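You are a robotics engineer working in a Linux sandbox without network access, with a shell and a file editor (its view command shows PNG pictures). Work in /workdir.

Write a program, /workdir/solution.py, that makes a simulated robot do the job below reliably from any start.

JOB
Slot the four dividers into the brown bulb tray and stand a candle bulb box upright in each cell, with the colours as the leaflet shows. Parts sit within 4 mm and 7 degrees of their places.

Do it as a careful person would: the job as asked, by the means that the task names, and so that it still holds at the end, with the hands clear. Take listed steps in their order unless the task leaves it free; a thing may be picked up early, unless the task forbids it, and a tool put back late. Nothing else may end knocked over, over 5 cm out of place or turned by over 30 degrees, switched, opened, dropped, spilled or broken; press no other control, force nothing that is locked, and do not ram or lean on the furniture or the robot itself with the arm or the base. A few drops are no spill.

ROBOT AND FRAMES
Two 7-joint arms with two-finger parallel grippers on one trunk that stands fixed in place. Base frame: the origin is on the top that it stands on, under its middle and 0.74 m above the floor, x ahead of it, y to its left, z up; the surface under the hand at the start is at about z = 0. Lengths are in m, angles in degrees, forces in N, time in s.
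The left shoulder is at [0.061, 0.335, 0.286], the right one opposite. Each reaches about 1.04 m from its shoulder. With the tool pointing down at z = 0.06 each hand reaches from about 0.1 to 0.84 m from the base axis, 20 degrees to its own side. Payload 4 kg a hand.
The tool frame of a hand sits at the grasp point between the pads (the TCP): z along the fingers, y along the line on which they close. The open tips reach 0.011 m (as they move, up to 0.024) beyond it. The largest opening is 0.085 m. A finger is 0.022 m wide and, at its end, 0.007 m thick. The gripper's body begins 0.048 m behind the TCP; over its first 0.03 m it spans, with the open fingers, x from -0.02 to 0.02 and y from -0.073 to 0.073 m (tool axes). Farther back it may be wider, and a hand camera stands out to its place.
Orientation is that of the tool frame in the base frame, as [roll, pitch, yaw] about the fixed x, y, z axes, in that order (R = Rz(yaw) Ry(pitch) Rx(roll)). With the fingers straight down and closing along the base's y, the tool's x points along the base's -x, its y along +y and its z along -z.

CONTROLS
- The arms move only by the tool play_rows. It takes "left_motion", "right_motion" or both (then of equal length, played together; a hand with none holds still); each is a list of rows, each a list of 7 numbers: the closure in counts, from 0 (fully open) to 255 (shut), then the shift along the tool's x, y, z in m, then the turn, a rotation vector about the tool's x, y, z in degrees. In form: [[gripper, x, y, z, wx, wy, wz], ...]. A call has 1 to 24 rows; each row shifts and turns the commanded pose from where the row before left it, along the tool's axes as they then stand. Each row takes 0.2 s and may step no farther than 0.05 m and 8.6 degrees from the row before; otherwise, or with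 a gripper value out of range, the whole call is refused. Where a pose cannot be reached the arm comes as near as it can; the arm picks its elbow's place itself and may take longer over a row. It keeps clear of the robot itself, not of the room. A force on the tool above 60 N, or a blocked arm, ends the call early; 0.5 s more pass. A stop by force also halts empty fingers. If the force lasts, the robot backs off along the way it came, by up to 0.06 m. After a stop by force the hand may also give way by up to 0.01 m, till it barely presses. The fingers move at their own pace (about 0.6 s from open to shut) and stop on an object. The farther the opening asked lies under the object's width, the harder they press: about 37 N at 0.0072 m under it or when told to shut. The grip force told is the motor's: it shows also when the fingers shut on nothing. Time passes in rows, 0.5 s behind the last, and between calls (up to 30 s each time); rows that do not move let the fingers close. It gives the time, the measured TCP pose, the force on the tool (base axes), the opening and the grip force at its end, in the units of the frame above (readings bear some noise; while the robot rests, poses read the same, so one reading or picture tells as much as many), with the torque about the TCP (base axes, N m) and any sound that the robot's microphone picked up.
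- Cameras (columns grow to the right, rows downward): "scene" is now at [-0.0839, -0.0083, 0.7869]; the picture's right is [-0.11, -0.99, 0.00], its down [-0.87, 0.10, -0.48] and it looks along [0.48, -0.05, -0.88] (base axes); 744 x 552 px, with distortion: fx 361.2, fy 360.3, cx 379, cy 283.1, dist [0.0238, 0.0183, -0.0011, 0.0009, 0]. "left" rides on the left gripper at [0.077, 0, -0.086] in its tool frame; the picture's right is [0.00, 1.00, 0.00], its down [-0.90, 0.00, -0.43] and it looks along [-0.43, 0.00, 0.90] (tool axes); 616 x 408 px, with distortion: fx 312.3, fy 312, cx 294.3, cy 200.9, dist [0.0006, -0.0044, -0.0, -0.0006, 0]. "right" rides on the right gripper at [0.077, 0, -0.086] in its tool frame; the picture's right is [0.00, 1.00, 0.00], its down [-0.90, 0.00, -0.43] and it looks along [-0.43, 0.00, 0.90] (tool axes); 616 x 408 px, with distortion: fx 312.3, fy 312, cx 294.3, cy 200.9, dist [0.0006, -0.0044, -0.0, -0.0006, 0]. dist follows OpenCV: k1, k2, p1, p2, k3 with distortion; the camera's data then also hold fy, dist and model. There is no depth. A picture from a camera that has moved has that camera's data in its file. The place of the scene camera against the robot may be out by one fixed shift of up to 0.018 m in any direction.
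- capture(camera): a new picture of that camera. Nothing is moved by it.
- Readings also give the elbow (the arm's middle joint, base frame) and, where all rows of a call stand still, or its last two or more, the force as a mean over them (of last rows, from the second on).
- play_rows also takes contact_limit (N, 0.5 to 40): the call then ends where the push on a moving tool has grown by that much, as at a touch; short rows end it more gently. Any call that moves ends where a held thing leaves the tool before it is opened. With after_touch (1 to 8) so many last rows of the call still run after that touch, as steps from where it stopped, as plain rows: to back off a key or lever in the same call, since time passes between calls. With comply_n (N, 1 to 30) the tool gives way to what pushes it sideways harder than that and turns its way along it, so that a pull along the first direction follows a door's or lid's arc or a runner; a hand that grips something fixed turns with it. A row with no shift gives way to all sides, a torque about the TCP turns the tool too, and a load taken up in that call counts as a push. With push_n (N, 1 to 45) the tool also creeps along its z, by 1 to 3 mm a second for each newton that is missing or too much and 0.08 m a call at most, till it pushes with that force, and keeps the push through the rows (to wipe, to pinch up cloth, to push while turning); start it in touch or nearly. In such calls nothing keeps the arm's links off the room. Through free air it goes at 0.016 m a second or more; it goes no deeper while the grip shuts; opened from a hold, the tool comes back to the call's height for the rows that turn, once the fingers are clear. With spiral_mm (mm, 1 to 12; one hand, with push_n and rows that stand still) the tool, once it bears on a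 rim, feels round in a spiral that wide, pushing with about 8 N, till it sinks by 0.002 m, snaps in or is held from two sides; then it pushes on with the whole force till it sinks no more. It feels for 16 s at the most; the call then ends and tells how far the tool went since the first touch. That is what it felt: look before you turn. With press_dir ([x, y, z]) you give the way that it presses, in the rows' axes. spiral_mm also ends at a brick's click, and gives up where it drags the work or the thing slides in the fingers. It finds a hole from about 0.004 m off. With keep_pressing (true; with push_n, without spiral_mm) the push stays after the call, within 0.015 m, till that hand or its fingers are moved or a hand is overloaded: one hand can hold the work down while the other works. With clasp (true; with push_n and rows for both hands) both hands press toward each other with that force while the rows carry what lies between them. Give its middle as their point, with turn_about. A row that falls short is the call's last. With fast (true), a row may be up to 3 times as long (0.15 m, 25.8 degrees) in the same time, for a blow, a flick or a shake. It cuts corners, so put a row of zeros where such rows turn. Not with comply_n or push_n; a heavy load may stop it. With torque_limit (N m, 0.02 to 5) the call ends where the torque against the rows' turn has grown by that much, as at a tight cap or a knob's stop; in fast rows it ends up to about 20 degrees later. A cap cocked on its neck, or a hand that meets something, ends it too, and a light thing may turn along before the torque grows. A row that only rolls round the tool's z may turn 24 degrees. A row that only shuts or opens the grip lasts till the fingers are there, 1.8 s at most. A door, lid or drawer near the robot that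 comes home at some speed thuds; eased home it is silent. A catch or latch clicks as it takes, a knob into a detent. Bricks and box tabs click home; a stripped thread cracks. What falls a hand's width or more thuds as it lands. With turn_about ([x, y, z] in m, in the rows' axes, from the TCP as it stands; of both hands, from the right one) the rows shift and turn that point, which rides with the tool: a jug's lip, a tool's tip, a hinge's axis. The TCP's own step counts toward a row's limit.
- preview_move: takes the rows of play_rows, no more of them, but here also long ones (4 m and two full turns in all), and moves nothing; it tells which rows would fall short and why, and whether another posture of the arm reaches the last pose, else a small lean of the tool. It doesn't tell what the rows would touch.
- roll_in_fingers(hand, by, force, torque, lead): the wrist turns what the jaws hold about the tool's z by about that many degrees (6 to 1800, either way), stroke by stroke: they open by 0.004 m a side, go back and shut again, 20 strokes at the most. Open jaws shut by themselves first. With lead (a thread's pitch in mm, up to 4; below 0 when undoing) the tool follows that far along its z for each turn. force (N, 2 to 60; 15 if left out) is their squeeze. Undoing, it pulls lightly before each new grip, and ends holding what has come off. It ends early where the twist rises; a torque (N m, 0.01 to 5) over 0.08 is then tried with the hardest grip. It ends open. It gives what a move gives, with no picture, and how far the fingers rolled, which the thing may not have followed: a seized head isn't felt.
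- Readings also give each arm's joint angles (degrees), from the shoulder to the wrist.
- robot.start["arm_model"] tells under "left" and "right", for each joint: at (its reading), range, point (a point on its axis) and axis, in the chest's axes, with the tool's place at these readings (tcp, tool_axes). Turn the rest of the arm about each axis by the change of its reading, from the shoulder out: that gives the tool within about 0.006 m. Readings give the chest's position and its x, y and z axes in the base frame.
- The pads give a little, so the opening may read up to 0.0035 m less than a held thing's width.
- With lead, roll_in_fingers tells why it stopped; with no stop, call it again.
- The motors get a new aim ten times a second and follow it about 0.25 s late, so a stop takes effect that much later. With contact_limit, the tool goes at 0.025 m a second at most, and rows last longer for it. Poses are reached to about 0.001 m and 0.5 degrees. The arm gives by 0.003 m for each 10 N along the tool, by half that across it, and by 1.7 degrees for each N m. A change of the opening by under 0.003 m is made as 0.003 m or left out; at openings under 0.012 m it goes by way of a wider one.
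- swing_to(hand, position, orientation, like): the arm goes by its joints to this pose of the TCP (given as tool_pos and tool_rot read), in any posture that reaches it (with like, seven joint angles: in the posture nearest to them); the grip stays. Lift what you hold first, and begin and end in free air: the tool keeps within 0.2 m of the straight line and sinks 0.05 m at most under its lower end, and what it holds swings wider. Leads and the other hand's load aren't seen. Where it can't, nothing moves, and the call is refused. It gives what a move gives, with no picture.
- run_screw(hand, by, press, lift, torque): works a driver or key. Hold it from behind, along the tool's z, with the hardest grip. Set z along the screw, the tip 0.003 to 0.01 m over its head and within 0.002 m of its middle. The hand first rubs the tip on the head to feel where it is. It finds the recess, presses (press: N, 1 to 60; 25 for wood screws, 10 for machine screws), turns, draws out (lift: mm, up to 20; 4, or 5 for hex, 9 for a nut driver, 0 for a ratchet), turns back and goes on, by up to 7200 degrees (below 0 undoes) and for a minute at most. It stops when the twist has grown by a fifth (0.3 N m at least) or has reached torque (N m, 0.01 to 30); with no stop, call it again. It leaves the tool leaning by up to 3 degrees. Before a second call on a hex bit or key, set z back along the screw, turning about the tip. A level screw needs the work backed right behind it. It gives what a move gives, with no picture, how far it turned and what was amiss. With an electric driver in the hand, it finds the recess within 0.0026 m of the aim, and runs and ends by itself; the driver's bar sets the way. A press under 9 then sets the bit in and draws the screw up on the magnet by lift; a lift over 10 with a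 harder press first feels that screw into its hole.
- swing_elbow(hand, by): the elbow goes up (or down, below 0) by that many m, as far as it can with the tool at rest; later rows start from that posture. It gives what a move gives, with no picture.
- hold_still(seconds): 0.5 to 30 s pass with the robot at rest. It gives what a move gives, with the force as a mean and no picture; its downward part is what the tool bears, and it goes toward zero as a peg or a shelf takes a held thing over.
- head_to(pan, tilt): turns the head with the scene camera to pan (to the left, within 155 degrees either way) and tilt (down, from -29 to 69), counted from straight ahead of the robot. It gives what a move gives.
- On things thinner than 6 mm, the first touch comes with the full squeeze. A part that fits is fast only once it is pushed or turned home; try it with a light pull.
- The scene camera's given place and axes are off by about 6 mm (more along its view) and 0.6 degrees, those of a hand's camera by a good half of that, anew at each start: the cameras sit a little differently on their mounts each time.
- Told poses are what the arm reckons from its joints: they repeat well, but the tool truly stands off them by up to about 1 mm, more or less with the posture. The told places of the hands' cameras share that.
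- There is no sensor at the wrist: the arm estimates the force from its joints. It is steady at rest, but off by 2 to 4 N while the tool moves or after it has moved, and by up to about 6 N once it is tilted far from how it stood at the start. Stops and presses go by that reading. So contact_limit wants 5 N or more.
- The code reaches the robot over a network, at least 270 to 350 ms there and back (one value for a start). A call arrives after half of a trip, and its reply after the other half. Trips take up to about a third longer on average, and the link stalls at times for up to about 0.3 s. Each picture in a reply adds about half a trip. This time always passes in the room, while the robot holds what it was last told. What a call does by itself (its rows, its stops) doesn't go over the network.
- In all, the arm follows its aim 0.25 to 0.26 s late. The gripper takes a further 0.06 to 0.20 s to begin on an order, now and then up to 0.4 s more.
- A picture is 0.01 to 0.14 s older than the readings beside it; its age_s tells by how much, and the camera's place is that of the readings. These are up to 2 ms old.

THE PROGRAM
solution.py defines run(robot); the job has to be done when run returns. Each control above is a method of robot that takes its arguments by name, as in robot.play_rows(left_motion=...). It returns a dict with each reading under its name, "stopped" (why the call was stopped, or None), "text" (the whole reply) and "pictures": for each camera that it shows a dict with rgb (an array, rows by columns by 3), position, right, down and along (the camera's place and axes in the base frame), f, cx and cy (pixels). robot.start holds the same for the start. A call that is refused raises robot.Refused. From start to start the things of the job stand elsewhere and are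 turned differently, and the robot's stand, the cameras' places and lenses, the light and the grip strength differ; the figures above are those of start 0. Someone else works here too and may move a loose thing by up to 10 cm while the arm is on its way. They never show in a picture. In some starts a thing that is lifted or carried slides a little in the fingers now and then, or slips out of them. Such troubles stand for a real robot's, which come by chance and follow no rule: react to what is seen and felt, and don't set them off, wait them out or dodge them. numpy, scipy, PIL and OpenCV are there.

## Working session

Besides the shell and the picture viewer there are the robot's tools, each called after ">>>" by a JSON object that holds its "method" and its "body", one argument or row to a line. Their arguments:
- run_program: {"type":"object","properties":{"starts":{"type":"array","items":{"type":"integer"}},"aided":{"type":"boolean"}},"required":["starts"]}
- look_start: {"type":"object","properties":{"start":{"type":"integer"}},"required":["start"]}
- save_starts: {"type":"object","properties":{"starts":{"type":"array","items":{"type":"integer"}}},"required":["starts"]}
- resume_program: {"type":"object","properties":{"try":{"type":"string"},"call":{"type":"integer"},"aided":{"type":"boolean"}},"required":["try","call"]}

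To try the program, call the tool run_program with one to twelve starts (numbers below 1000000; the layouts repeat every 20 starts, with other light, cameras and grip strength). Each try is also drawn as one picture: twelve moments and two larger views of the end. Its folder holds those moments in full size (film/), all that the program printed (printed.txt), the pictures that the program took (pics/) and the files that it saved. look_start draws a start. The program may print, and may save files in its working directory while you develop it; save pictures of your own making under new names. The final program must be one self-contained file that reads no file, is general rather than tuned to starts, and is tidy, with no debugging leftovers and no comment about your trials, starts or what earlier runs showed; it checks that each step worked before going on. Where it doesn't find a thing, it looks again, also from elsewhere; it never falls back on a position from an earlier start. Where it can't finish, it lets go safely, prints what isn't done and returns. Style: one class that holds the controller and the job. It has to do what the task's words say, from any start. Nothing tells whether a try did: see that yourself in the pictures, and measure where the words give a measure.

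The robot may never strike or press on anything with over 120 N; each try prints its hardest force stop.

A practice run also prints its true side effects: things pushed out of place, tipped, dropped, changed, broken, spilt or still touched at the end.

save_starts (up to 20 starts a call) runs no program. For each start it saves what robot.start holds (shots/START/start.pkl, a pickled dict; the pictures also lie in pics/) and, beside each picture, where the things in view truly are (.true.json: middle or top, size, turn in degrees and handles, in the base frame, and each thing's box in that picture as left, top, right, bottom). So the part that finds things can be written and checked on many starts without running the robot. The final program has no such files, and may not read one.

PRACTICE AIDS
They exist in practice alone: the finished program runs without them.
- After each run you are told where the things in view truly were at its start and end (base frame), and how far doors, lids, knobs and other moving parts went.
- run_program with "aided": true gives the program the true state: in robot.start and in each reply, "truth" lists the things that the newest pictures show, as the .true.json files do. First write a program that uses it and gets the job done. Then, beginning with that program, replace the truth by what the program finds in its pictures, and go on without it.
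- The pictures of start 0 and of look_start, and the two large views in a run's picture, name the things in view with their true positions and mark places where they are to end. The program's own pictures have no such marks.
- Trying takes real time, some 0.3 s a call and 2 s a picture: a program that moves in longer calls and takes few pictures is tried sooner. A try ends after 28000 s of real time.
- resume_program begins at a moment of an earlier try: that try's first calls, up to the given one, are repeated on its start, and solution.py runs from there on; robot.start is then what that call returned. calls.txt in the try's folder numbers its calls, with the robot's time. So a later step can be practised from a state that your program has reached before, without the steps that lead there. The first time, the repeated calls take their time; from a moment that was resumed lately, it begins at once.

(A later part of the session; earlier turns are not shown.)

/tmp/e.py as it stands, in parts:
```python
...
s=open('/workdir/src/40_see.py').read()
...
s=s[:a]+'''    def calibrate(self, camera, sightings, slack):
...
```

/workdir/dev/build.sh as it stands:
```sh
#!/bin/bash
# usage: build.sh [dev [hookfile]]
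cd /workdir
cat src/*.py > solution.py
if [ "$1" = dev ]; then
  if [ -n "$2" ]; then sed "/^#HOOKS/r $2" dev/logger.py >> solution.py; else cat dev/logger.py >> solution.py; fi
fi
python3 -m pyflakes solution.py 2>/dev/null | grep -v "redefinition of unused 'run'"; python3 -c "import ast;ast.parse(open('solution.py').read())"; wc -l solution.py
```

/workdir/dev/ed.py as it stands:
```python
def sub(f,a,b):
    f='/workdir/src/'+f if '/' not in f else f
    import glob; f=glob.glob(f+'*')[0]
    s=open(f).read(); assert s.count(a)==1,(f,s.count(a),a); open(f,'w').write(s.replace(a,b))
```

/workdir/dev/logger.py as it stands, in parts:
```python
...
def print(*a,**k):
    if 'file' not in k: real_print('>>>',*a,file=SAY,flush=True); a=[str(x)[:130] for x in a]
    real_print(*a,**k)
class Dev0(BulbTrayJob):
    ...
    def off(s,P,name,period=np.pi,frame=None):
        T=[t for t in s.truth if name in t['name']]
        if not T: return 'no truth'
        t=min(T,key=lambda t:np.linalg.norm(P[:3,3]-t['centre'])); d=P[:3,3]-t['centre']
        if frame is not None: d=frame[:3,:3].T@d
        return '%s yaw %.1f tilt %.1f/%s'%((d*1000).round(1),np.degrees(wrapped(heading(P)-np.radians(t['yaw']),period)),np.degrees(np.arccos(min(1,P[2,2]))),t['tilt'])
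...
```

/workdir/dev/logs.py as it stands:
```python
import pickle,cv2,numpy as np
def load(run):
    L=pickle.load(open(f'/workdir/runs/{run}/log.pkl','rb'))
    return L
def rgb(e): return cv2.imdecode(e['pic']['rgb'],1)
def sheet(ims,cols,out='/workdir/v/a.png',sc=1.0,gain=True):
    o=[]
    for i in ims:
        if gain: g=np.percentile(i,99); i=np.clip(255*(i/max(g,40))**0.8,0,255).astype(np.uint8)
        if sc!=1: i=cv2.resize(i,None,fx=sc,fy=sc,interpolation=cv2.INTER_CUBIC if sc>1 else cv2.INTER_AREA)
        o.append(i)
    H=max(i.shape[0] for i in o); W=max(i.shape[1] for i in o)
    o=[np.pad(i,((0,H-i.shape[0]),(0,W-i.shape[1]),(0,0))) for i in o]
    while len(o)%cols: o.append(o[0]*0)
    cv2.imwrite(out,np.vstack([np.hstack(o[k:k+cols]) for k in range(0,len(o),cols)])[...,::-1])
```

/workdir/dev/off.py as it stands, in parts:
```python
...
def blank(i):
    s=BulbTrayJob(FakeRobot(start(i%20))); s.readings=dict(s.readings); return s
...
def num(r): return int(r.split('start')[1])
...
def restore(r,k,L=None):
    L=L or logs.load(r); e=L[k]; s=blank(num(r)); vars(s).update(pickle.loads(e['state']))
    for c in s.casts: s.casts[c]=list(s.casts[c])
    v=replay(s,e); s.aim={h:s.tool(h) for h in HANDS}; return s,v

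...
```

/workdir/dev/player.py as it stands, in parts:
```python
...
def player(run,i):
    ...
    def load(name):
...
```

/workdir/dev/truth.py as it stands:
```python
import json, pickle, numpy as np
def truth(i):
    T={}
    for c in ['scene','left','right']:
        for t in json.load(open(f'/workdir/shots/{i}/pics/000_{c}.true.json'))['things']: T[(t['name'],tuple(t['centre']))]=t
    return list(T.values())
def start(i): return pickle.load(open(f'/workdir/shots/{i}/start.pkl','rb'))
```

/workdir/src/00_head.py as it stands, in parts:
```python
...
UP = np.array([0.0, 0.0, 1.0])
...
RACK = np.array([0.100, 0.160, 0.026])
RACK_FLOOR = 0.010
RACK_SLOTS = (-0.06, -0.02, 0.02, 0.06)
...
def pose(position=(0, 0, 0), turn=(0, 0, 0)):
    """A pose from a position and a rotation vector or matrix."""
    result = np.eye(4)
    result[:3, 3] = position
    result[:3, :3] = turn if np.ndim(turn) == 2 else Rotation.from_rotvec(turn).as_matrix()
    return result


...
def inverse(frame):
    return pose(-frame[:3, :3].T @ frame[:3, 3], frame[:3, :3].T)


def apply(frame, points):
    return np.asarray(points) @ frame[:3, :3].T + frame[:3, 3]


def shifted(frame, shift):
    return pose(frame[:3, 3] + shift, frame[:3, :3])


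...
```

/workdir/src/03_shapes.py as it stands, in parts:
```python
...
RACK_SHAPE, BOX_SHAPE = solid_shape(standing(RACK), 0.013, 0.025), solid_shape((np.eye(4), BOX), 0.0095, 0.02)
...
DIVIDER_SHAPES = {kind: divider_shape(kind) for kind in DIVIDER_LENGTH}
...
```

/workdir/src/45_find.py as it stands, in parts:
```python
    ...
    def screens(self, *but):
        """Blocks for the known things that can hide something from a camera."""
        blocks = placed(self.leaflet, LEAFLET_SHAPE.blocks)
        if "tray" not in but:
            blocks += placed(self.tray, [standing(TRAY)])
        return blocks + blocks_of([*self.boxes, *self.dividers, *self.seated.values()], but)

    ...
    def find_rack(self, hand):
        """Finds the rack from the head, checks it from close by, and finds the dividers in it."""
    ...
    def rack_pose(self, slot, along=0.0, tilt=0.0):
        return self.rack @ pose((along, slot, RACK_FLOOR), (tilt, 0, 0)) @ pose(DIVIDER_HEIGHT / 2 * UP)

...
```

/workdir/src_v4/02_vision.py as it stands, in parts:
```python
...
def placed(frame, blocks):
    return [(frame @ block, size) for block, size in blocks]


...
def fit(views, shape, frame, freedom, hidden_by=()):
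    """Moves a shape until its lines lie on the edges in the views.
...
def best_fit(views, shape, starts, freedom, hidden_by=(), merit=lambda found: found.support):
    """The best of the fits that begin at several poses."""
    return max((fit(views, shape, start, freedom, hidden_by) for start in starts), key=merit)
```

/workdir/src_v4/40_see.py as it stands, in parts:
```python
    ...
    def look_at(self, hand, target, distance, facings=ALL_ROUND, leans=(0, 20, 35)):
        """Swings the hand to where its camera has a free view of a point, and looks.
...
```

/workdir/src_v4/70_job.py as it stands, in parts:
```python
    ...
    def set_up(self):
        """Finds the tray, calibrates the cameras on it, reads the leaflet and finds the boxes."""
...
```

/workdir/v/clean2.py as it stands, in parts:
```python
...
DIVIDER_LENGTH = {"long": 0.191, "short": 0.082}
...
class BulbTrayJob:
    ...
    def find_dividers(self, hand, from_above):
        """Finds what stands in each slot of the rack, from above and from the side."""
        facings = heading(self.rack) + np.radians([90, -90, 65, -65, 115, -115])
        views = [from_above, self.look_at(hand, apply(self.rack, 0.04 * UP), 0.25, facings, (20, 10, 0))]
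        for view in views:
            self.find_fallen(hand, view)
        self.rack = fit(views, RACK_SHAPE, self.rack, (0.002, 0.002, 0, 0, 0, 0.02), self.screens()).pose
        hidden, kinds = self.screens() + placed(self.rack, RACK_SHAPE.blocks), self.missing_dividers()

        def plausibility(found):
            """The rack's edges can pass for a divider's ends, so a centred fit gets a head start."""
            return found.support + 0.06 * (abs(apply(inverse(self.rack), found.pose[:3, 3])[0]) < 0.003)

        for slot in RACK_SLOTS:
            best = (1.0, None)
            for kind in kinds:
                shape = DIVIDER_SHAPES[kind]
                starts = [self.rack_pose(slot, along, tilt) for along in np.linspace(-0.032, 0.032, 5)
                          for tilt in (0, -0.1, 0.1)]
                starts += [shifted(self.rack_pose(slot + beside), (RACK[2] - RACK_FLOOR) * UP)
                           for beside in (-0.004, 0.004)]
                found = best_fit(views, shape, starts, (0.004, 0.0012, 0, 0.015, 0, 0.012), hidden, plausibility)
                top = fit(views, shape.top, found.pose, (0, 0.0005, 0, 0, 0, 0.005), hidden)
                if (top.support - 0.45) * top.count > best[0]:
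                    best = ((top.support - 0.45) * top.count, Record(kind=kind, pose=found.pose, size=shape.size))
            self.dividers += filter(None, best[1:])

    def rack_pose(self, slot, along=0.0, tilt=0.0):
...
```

View /tmp/o.png

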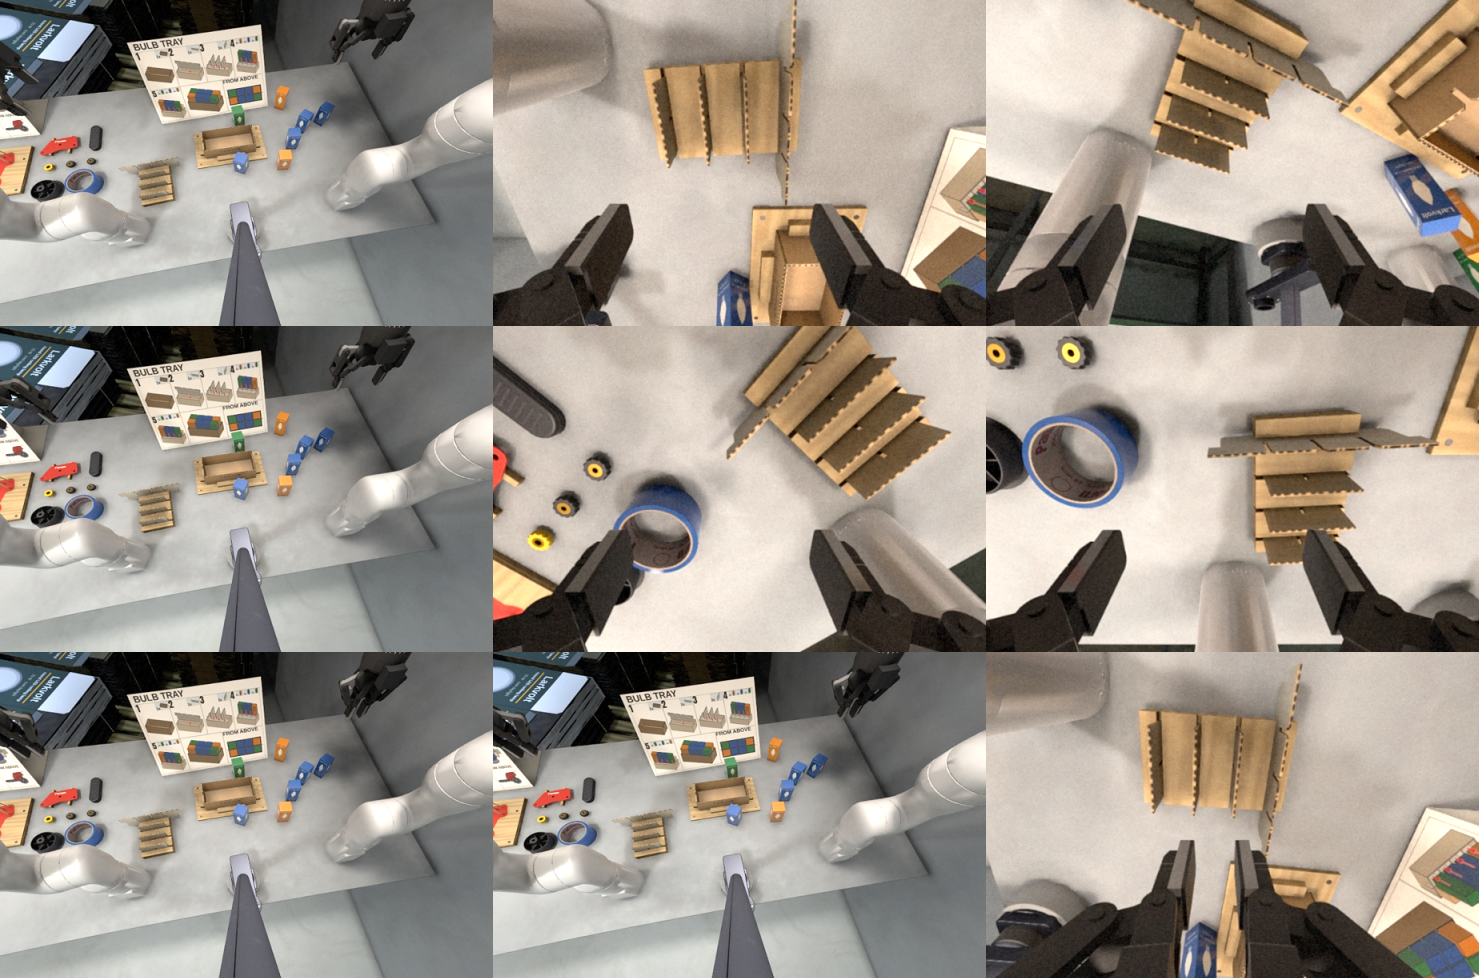

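```bash
cd /workdir; nproc; cat > /tmp/t2.py <<'E'
import sys,os
os.environ['OMP_NUM_THREADS']='1'; os.environ['OPENBLAS_NUM_THREADS']='1'
exec(open('/workdir/dev/player.py').read())
cv2.setNumThreads(1)
run=sys.argv[1]; s,names=player(run,num(run))
s.find_fallen=lambda *x:None
try:
    s.set_up()
except Exception as e: print(run,'setup',e); sys.exit()
def fd(hand,above):
    views=[above,s.look_at(hand)]
    s.rack = fit(views, RACK_SHAPE, s.rack, (0.002, 0.002, 0, 0, 0, 0.02), s.screens()).pose
    hidden=s.screens() + placed(s.rack, RACK_SHAPE.blocks)
    pickle.dump(dict(views=views,hidden=hidden,rack=s.rack),open(f'/tmp/rk/{run}.pkl','wb'))
    def pl(found): return found.support + 0.06 * (abs(apply(inverse(s.rack), found.pose[:3, 3])[0]) < 0.003)
    o=[]
    for slot in RACK_SLOTS:
        t=''
        for kind in ('long','short'):
            shape=DIVIDER_SHAPES[kind]
            starts = [s.rack_pose(slot, along, tilt) for along in np.linspace(-0.032, 0.032, 5) for tilt in (0, -0.1, 0.1)]
            starts += [shifted(s.rack_pose(slot + beside), (RACK[2] - RACK_FLOOR) * UP) for beside in (-0.004, 0.004)]
            f = best_fit(views, shape, starts, (0.004, 0.0012, 0, 0.015, 0, 0.012), hidden, pl)
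            top = fit(views, shape.top, f.pose, (0, 0.0005, 0, 0, 0, 0.005), hidden)
            t+=' %s %5.1f (%.2f %3.0f)'%(kind[0],(top.support-.45)*top.count,f.support,1000*apply(inverse(s.rack), f.pose[:3, 3])[0])
        o.append((apply(s.rack,(0,slot,0))[0],t))
    print(run[4:],'|'.join(t for _,t in sorted(o)[::-1][:2]),'| max l others',max(float(t.split()[1]) for _,t in sorted(o)[:3]),'min s',min(float(t.split(' s ')[1].split()[0]) for _,t in sorted(o)[:3]))
s.find_dividers=fd
try: s.find_rack('left')
except Exception as e: print(run,'rack',e)
E
mkdir -p /tmp/rk; ls runs | grep -E '^(03[02]|029)_start1[0-2][0-9]$' | wc -l; ls runs | grep -E '_start1[0-2][0-9]$' | grep -v ^031 | xargs -P 4 -n1 python3 /tmp/t2.py 2>&1 | sort
```

```text
2
20
                             ~~~~~~^^^^^^^^^^^^^^
                             ~~~~~~^^^^^^^^^^^^^^
                             ~~~~~~^^^^^^^^^^^^^^
                             ~~~~~~^^^^^^^^^^^^^^
                             ~~~~~~^^^^^^^^^^^^^^
                             ~~~~~~^^^^^^^^^^^^^^
                             ~~~~~~^^^^^^^^^^^^^^
                             ~~~~~~^^^^^^^^^^^^^^
                             ~~~~~~^^^^^^^^^^^^^^
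                             ~~~~~~^^^^^^^^^^^^^^
    run=sys.argv[1]; s,names=player(run,num(run))
    run=sys.argv[1]; s,names=player(run,num(run))
    run=sys.argv[1]; s,names=player(run,num(run))
    run=sys.argv[1]; s,names=player(run,num(run))
    run=sys.argv[1]; s,names=player(run,num(run))
    run=sys.argv[1]; s,names=player(run,num(run))
    run=sys.argv[1]; s,names=player(run,num(run))
    run=sys.argv[1]; s,names=player(run,num(run))
    run=sys.argv[1]; s,names=player(run,num(run))
    run=sys.argv[1]; s,names=player(run,num(run))
  File "/tmp/t2.py", line 5, in <module>
  File "/tmp/t2.py", line 5, in <module>
  File "/tmp/t2.py", line 5, in <module>
  File "/tmp/t2.py", line 5, in <module>
  File "/tmp/t2.py", line 5, in <module>
  File "/tmp/t2.py", line 5, in <module>
  File "/tmp/t2.py", line 5, in <module>
  File "/tmp/t2.py", line 5, in <module>
  File "/tmp/t2.py", line 5, in <module>
  File "/tmp/t2.py", line 5, in <module>
  File "<string>", line 5, in player
  File "<string>", line 5, in player
  File "<string>", line 5, in player
  File "<string>", line 5, in player
  File "<string>", line 5, in player
  File "<string>", line 5, in player
  File "<string>", line 5, in player
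  File "<string>", line 5, in player
  File "<string>", line 5, in player
  File "<string>", line 5, in player
FileNotFoundError: [Errno 2] No such file or directory: '/workdir/runs/019_start100/pics'
FileNotFoundError: [Errno 2] No such file or directory: '/workdir/runs/019_start101/pics'
FileNotFoundError: [Errno 2] No such file or directory: '/workdir/runs/019_start102/pics'
FileNotFoundError: [Errno 2] No such file or directory: '/workdir/runs/019_start103/pics'
FileNotFoundError: [Errno 2] No such file or directory: '/workdir/runs/019_start104/pics'
FileNotFoundError: [Errno 2] No such file or directory: '/workdir/runs/019_start105/pics'
FileNotFoundError: [Errno 2] No such file or directory: '/workdir/runs/019_start106/pics'
FileNotFoundError: [Errno 2] No such file or directory: '/workdir/runs/019_start107/pics'
FileNotFoundError: [Errno 2] No such file or directory: '/workdir/runs/019_start108/pics'
FileNotFoundError: [Errno 2] No such file or directory: '/workdir/runs/019_start109/pics'
Traceback (most recent call last):
Traceback (most recent call last):
Traceback (most recent call last):
Traceback (most recent call last):
Traceback (most recent call last):
Traceback (most recent call last):
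Traceback (most recent call last):
Traceback (most recent call last):
Traceback (most recent call last):
Traceback (most recent call last):
start110  l   6.2 (0.52  -0) s   2.8 (0.53 -43)| l  -0.6 (0.17   0) s   4.3 (0.58   0) | max l others 0.7 min s 4.3
start111  l   6.4 (0.56   0) s   2.7 (0.57  43)| l  -0.2 (0.23  -1) s   4.1 (0.56   0) | max l others -0.2 min s 4.1
start112  l   6.6 (0.60  -0) s   2.2 (0.54   0)| l  -0.3 (0.28   2) s   4.8 (0.59   0) | max l others 0.1 min s 3.9
start113  l   7.1 (0.54   0) s   2.8 (0.56  43)| l  -0.1 (0.21  -2) s   4.6 (0.54  -0) | max l others 0.9 min s 4.3
start114  l   3.4 (0.56   0) s   1.1 (0.47   0)| l  -2.3 (0.19  -1) s   2.8 (0.57   0) | max l others 2.1 min s 2.8
start115  l   7.9 (0.62   0) s   2.9 (0.62  43)| l   0.1 (0.23   0) s   4.8 (0.63  -0) | max l others 0.2 min s 4.6
start116  l   5.6 (0.54   0) s   2.0 (0.52  44)| l  -8.5 (0.19   1) s   4.2 (0.59  -0) | max l others 0.2 min s 4.2
start117  l   8.9 (0.64  -0) s   2.5 (0.56  -1)| l   0.1 (0.21  -1) s   4.9 (0.61  -1) | max l others 0.4 min s 4.8
start118  l   7.5 (0.59   0) s   3.1 (0.60 -43)| l   0.4 (0.22  -0) s   4.9 (0.60   0) | max l others 0.8 min s 4.8
start119  l   4.8 (0.55   0) s   3.3 (0.55  44)| l  -3.8 (0.23  -1) s   4.2 (0.60   0) | max l others -0.2 min s 4.2
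start120  l   7.6 (0.63  -0) s   2.8 (0.60 -43)| l   0.3 (0.29   2) s   4.9 (0.65   1) | max l others 1.0 min s 4.7
start121  l   5.6 (0.53  -0) s   3.1 (0.54 -43)| l  -7.2 (0.22  -1) s   4.5 (0.56   0) | max l others 0.5 min s 4.5
start122  l   6.8 (0.61   0) s   2.8 (0.57  43)| l  -3.5 (0.23   0) s   4.3 (0.57  -0) | max l others 1.1 min s 4.3
start123  l   6.9 (0.60   0) s   2.5 (0.50  -0)| l   1.0 (0.22   1) s   4.6 (0.60   0) | max l others 1.0 min s 4.6
start124  l   1.4 (0.54   0) s   1.9 (0.53  44)| l  -3.3 (0.22   1) s   2.5 (0.59   0) | max l others 0.5 min s 2.5
start125  l   6.3 (0.60   0) s   3.7 (0.60  43)| l  -0.2 (0.26   0) s   4.6 (0.60  -0) | max l others 0.1 min s 4.6
start126  l   5.2 (0.54   0) s   2.3 (0.53  44)| l  -5.1 (0.27   0) s   4.0 (0.58  -0) | max l others -0.5 min s 4.0
start127  l   6.3 (0.61   0) s   2.4 (0.55  -0)| l  -3.6 (0.26   0) s   4.6 (0.63  -0) | max l others 1.0 min s 4.6
start128  l   7.1 (0.58  -0) s   3.0 (0.59 -43)| l   0.5 (0.27  31) s   4.8 (0.59   0) | max l others 0.5 min s 4.6
start129  l   5.9 (0.57   0) s   2.2 (0.56  43)| l  -0.4 (0.29  35) s   4.4 (0.58  -0) | max l others 0.6 min s 4.4
```

```bash
cd /workdir; cat > /tmp/t3.py <<'E'
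import sys,os
os.environ['OMP_NUM_THREADS']='1'; os.environ['OPENBLAS_NUM_THREADS']='1'
exec(open('/workdir/dev/off.py').read())
cv2.setNumThreads(1)
r=sys.argv[1]
try: L=logs.load(r)
except Exception: sys.exit()
for k,e in enumerate(L):
    if not(e['tag'].startswith('find_dividers') and k and L[k-1]['tag'].startswith('find_rack') and 'state' in e): continue
    try:
        s,a=restore(r,k-1,L); s,b=restore(r,k,L)
    except Exception as x: continue
    if s.rack is None: continue
    views=[a,b]
    s.rack = fit(views, RACK_SHAPE, s.rack, (0.002, 0.002, 0, 0, 0, 0.02), s.screens()).pose
    hidden=s.screens() + placed(s.rack, RACK_SHAPE.blocks)
    def pl(found): return found.support + 0.06 * (abs(apply(inverse(s.rack), found.pose[:3, 3])[0]) < 0.003)
    T=[t for t in a.truth+b.truth if t['name'].endswith(' divider')]
    for slot in RACK_SLOTS:
        tr=[t for t in T if abs(apply(inverse(s.rack),t['centre'])[1]-slot)<0.012 and abs(apply(inverse(s.rack),t['centre'])[0])<0.06 and t['tilt']<20]
        row=[r,k,slot,tr[0]['name'].split()[0] if tr else 'none']
        for kind in ('long','short'):
            shape=DIVIDER_SHAPES[kind]
            starts = [s.rack_pose(slot, along, tilt) for along in np.linspace(-0.032, 0.032, 5) for tilt in (0, -0.1, 0.1)]
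            starts += [shifted(s.rack_pose(slot + beside), (RACK[2] - RACK_FLOOR) * UP) for beside in (-0.004, 0.004)]
            f = best_fit(views, shape, starts, (0.004, 0.0012, 0, 0.015, 0, 0.012), hidden, pl)
            top = fit(views, shape.top, f.pose, (0, 0.0005, 0, 0, 0, 0.005), hidden)
            row+=['%.2f'%f.support,f.count,'%.2f'%top.support,top.count,'%.0f'%(1000*(apply(inverse(f.pose),tr[0]['centre'])[0] if tr else 0))]
        print(*row,flush=True)
E
ls runs/*/log.pkl | cut -d/ -f2 | awk -F_ '$1>=13' | wc -l;  ls runs/*/log.pkl | cut -d/ -f2 | awk -F_ '$1>=13' | timeout 570 xargs -P 2 -n1 python3 /tmp/t3.py > /tmp/slots.txt 2>/tmp/err.txt; wc -l /tmp/slots.txt; tail -3 /tmp/err.txt
```

```text
62
648 /tmp/slots.txt
```

```bash
cd /workdir; cat > /tmp/t4.py <<'E'
import numpy as np
R=[l.split() for l in open('/tmp/slots.txt')]; R=[r for r in R if len(r)==14]
for tr in ('long','short','none'):
    A=np.array([r[4:] for r in R if r[3]==tr],float); print(tr,len(A))
    for n,c in (('Lsup',0),('Ltop',2),('Ssup',5),('Stop',7)): print('  ',n,np.percentile(A[:,c],[0,2,10,50,90,98,100]).round(2))
def old(v):
    l,s=(v[2]-.45)*v[3],(v[7]-.45)*v[8]
    return 'none' if max(l,s)<=1 else 'long' if l>=s else 'short'
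def new(v):
    return 'long' if v[0]>.42 and v[2]>.45 else 'short' if (v[7]-.45)*v[8]>1 else 'none'
for f in (old,new):
    print(f.__name__)
    for r in R:
        v=np.array(r[4:],float)
        if f(v)!=r[3]: print('  ',*r,'->',f(v))
E
python3 /tmp/t4.py | cut -c1-150 | head -70
```

```text
long 70
   Lsup [0.47 0.5  0.53 0.59 0.63 0.65 0.66]
   Ltop [0.51 0.58 0.64 0.72 0.81 0.83 0.85]
   Ssup [0.43 0.44 0.46 0.55 0.61 0.63 0.64]
   Stop [0.47 0.54 0.61 0.73 0.79 0.83 0.86]
short 385
   Lsup [0.16 0.18 0.2  0.24 0.31 0.33 0.37]
   Ltop [0.05 0.08 0.29 0.46 0.52 0.66 0.72]
   Ssup [0.46 0.51 0.55 0.6  0.64 0.67 0.71]
   Stop [0.58 0.71 0.8  0.91 0.94 0.95 0.95]
none 193
   Lsup [0.08 0.11 0.12 0.18 0.23 0.26 0.29]
   Ltop [0.   0.01 0.02 0.08 0.19 0.3  0.43]
   Ssup [0.08 0.21 0.28 0.33 0.4  0.46 0.47]
   Stop [0.   0.   0.01 0.1  0.23 0.41 0.51]
old
new
```

```bash
cd /workdir; cat > /tmp/t4.py <<'E'
import numpy as np
R=[l.split() for l in open('/tmp/slots.txt')]; R=[r for r in R if len(r)==14]
for tr in ('long','short','none'):
    A=np.array([r[4:] for r in R if r[3]==tr],float)
    print(tr,'L',np.percentile(A[:,0]+A[:,2],[0,1,5,95,99,100]).round(2),'S',np.percentile(A[:,5]+A[:,7],[0,1,5,95,99,100]).round(2),'counts',A[:,[1,3,6,8]].min(0))
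for r in R:
    v=np.array(r[4:],float)
    if r[3]=='none' and v[5]+v[7]>.75 or r[3]=='short' and v[5]+v[7]<1.2: print(*r)
E
python3 /tmp/t4.py; grep -n "def find_dividers" src/*.py
```

```text
long L [1.03 1.05 1.15 1.46 1.48 1.51] S [0.93 0.97 1.06 1.41 1.45 1.48] counts [94. 20. 46. 10.]
short L [0.26 0.28 0.44 0.88 1.   1.03] S [1.15 1.24 1.32 1.58 1.62 1.63] counts [65. 15. 46. 10.]
none L [0.09 0.11 0.14 0.44 0.64 0.72] S [0.1  0.18 0.28 0.73 0.82 0.87] counts [75. 17. 46.  8.]
020_start61 23 -0.06 none 0.23 103 0.38 23 0 0.35 58 0.41 10 0
020_start61 42 -0.06 none 0.27 105 0.43 22 0 0.37 58 0.50 10 0
020_start61 52 -0.06 none 0.24 107 0.40 23 0 0.36 58 0.51 10 0
021_start60 28 -0.06 none 0.19 91 0.21 20 0 0.43 58 0.34 10 0
021_start60 38 -0.06 none 0.20 80 0.24 18 0 0.42 58 0.36 10 0
021_start60 43 -0.06 none 0.21 91 0.20 20 0 0.44 57 0.33 10 0
022_start66 48 -0.06 none 0.13 95 0.16 22 0 0.40 58 0.41 10 0
022_start67 38 -0.06 short 0.23 101 0.37 23 2 0.57 54 0.58 10 1
023_start67 61 -0.06 none 0.15 99 0.19 23 0 0.39 58 0.38 10 0
024_start73 46 -0.06 none 0.16 117 0.13 23 0 0.38 58 0.44 10 0
src/45_find.py:141:    def find_dividers(self, hand, from_above):
```

```bash
cd /workdir; cat > /tmp/e.py <<'E'
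exec(open('/workdir/dev/ed.py').read())
sub('45','''            best = (1.0, None)
            for kind in kinds:
''','''            # A stretch of the long divider can pass for a short one, so the long one is tried first.
            for kind in sorted(kinds, key=DIVIDER_LENGTH.get, reverse=True):
''')
sub('45','''                if (top.support - 0.45) * top.count > best[0]:
                    best = ((top.support - 0.45) * top.count, Record(kind=kind, pose=found.pose, size=shape.size))
            self.dividers += filter(None, best[1:])
''','''                if found.support > 0.42 and found.support + top.support > 0.95:
                    self.dividers.append(Record(kind=kind, pose=found.pose, size=shape.size))
                    break
''')
E
python3 /tmp/e.py; dev/build.sh; diff v/clean2.py solution.py
cat > /tmp/t5.py <<'E'
exec(open('/workdir/dev/off.py').read())
for f in sorted(glob.glob('/tmp/rk/*.pkl')):
    d=pickle.load(open(f,'rb')); s=blank(0); s.rack=d['rack']; s.screens=lambda *a:d['hidden'][:-1]
    s.look_at=lambda *a,**k:d['views'][1]; s.find_fallen=lambda *a:None
    s.find_dividers('left',d['views'][0]); print(f[-7:-4],''.join(x.kind[0] for x in s.dividers),[round(1000*apply(inverse(s.rack),x.pose[:3,3])[0]) for x in s.dividers],end=' | ')
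E
python3 /tmp/t5.py; echo; cat runs/032_start124/printed.txt
```

```text
1784 solution.py
1157,1158c1157,1158
<             best = (1.0, None)
<             for kind in kinds:
---
>             # A stretch of the long divider can pass for a short one, so the long one is tried first.
>             for kind in sorted(kinds, key=DIVIDER_LENGTH.get, reverse=True):
1166,1168c1166,1168
<                 if (top.support - 0.45) * top.count > best[0]:
<                     best = ((top.support - 0.45) * top.count, Record(kind=kind, pose=found.pose, size=shape.size))
<             self.dividers += filter(None, best[1:])
---
>                 if found.support > 0.42 and found.support + top.support > 0.95:
>                     self.dividers.append(Record(kind=kind, pose=found.pose, size=shape.size))
>                     break
110 lsss [0, 0, 0, 0] | 111 sssl [0, 0, 0, 0] | 112 lsss [0, 0, 0, 0] | 113 sssl [0, 0, 0, 0] | 114 sssl [0, 0, 0, 0] | 115 sssl [-1, 0, 0, 0] | 116 sssl [0, 0, 0, 0] | 117 sssl [-1, -1, -1, 0] | 118 lsss [0, 0, 1, 1] | 119 sssl [0, 0, 0, 0] | 120 lsss [0, 1, 1, 1] | 121 lsss [0, 0, 0, 0] | 122 sssl [0, 0, 0, 0] | 123 sssl [0, 0, 0, 0] | 124 sssl [0, 0, 0, 0] | 125 sssl [0, 0, 0, 0] | 126 sssl [0, 0, 0, 0] | 127 sssl [0, 0, 0, 0] | 128 lsss [0, 0, 0, 1] | 129 sssl [0, 0, 0, 0] | 
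Trying again: no long divider can be taken
Trying again: the short part slipped out of the fingers
Done: the dividers and the boxes are in the tray.
```

View /workdir/runs/032_start124/film.png

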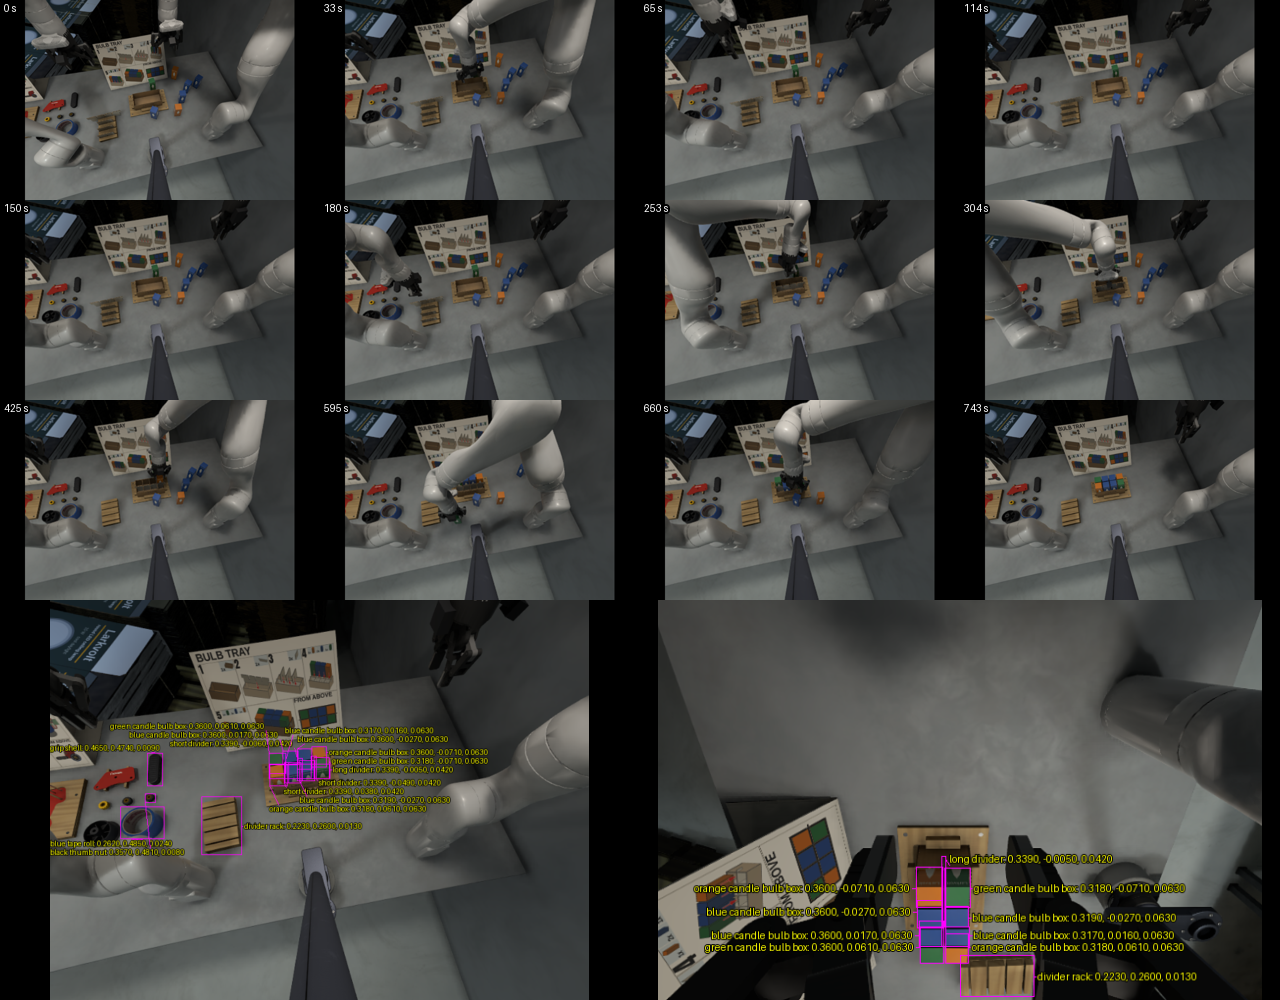

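```bash
cd /workdir; cp solution.py v/clean3.py; rm -rf src_v5; cp -r src src_v5; awk 'length>120' solution.py | wc -l; grep -nE "truth|open\(|pickle|start ?[0-9]" solution.py | head
```

```text
0
```

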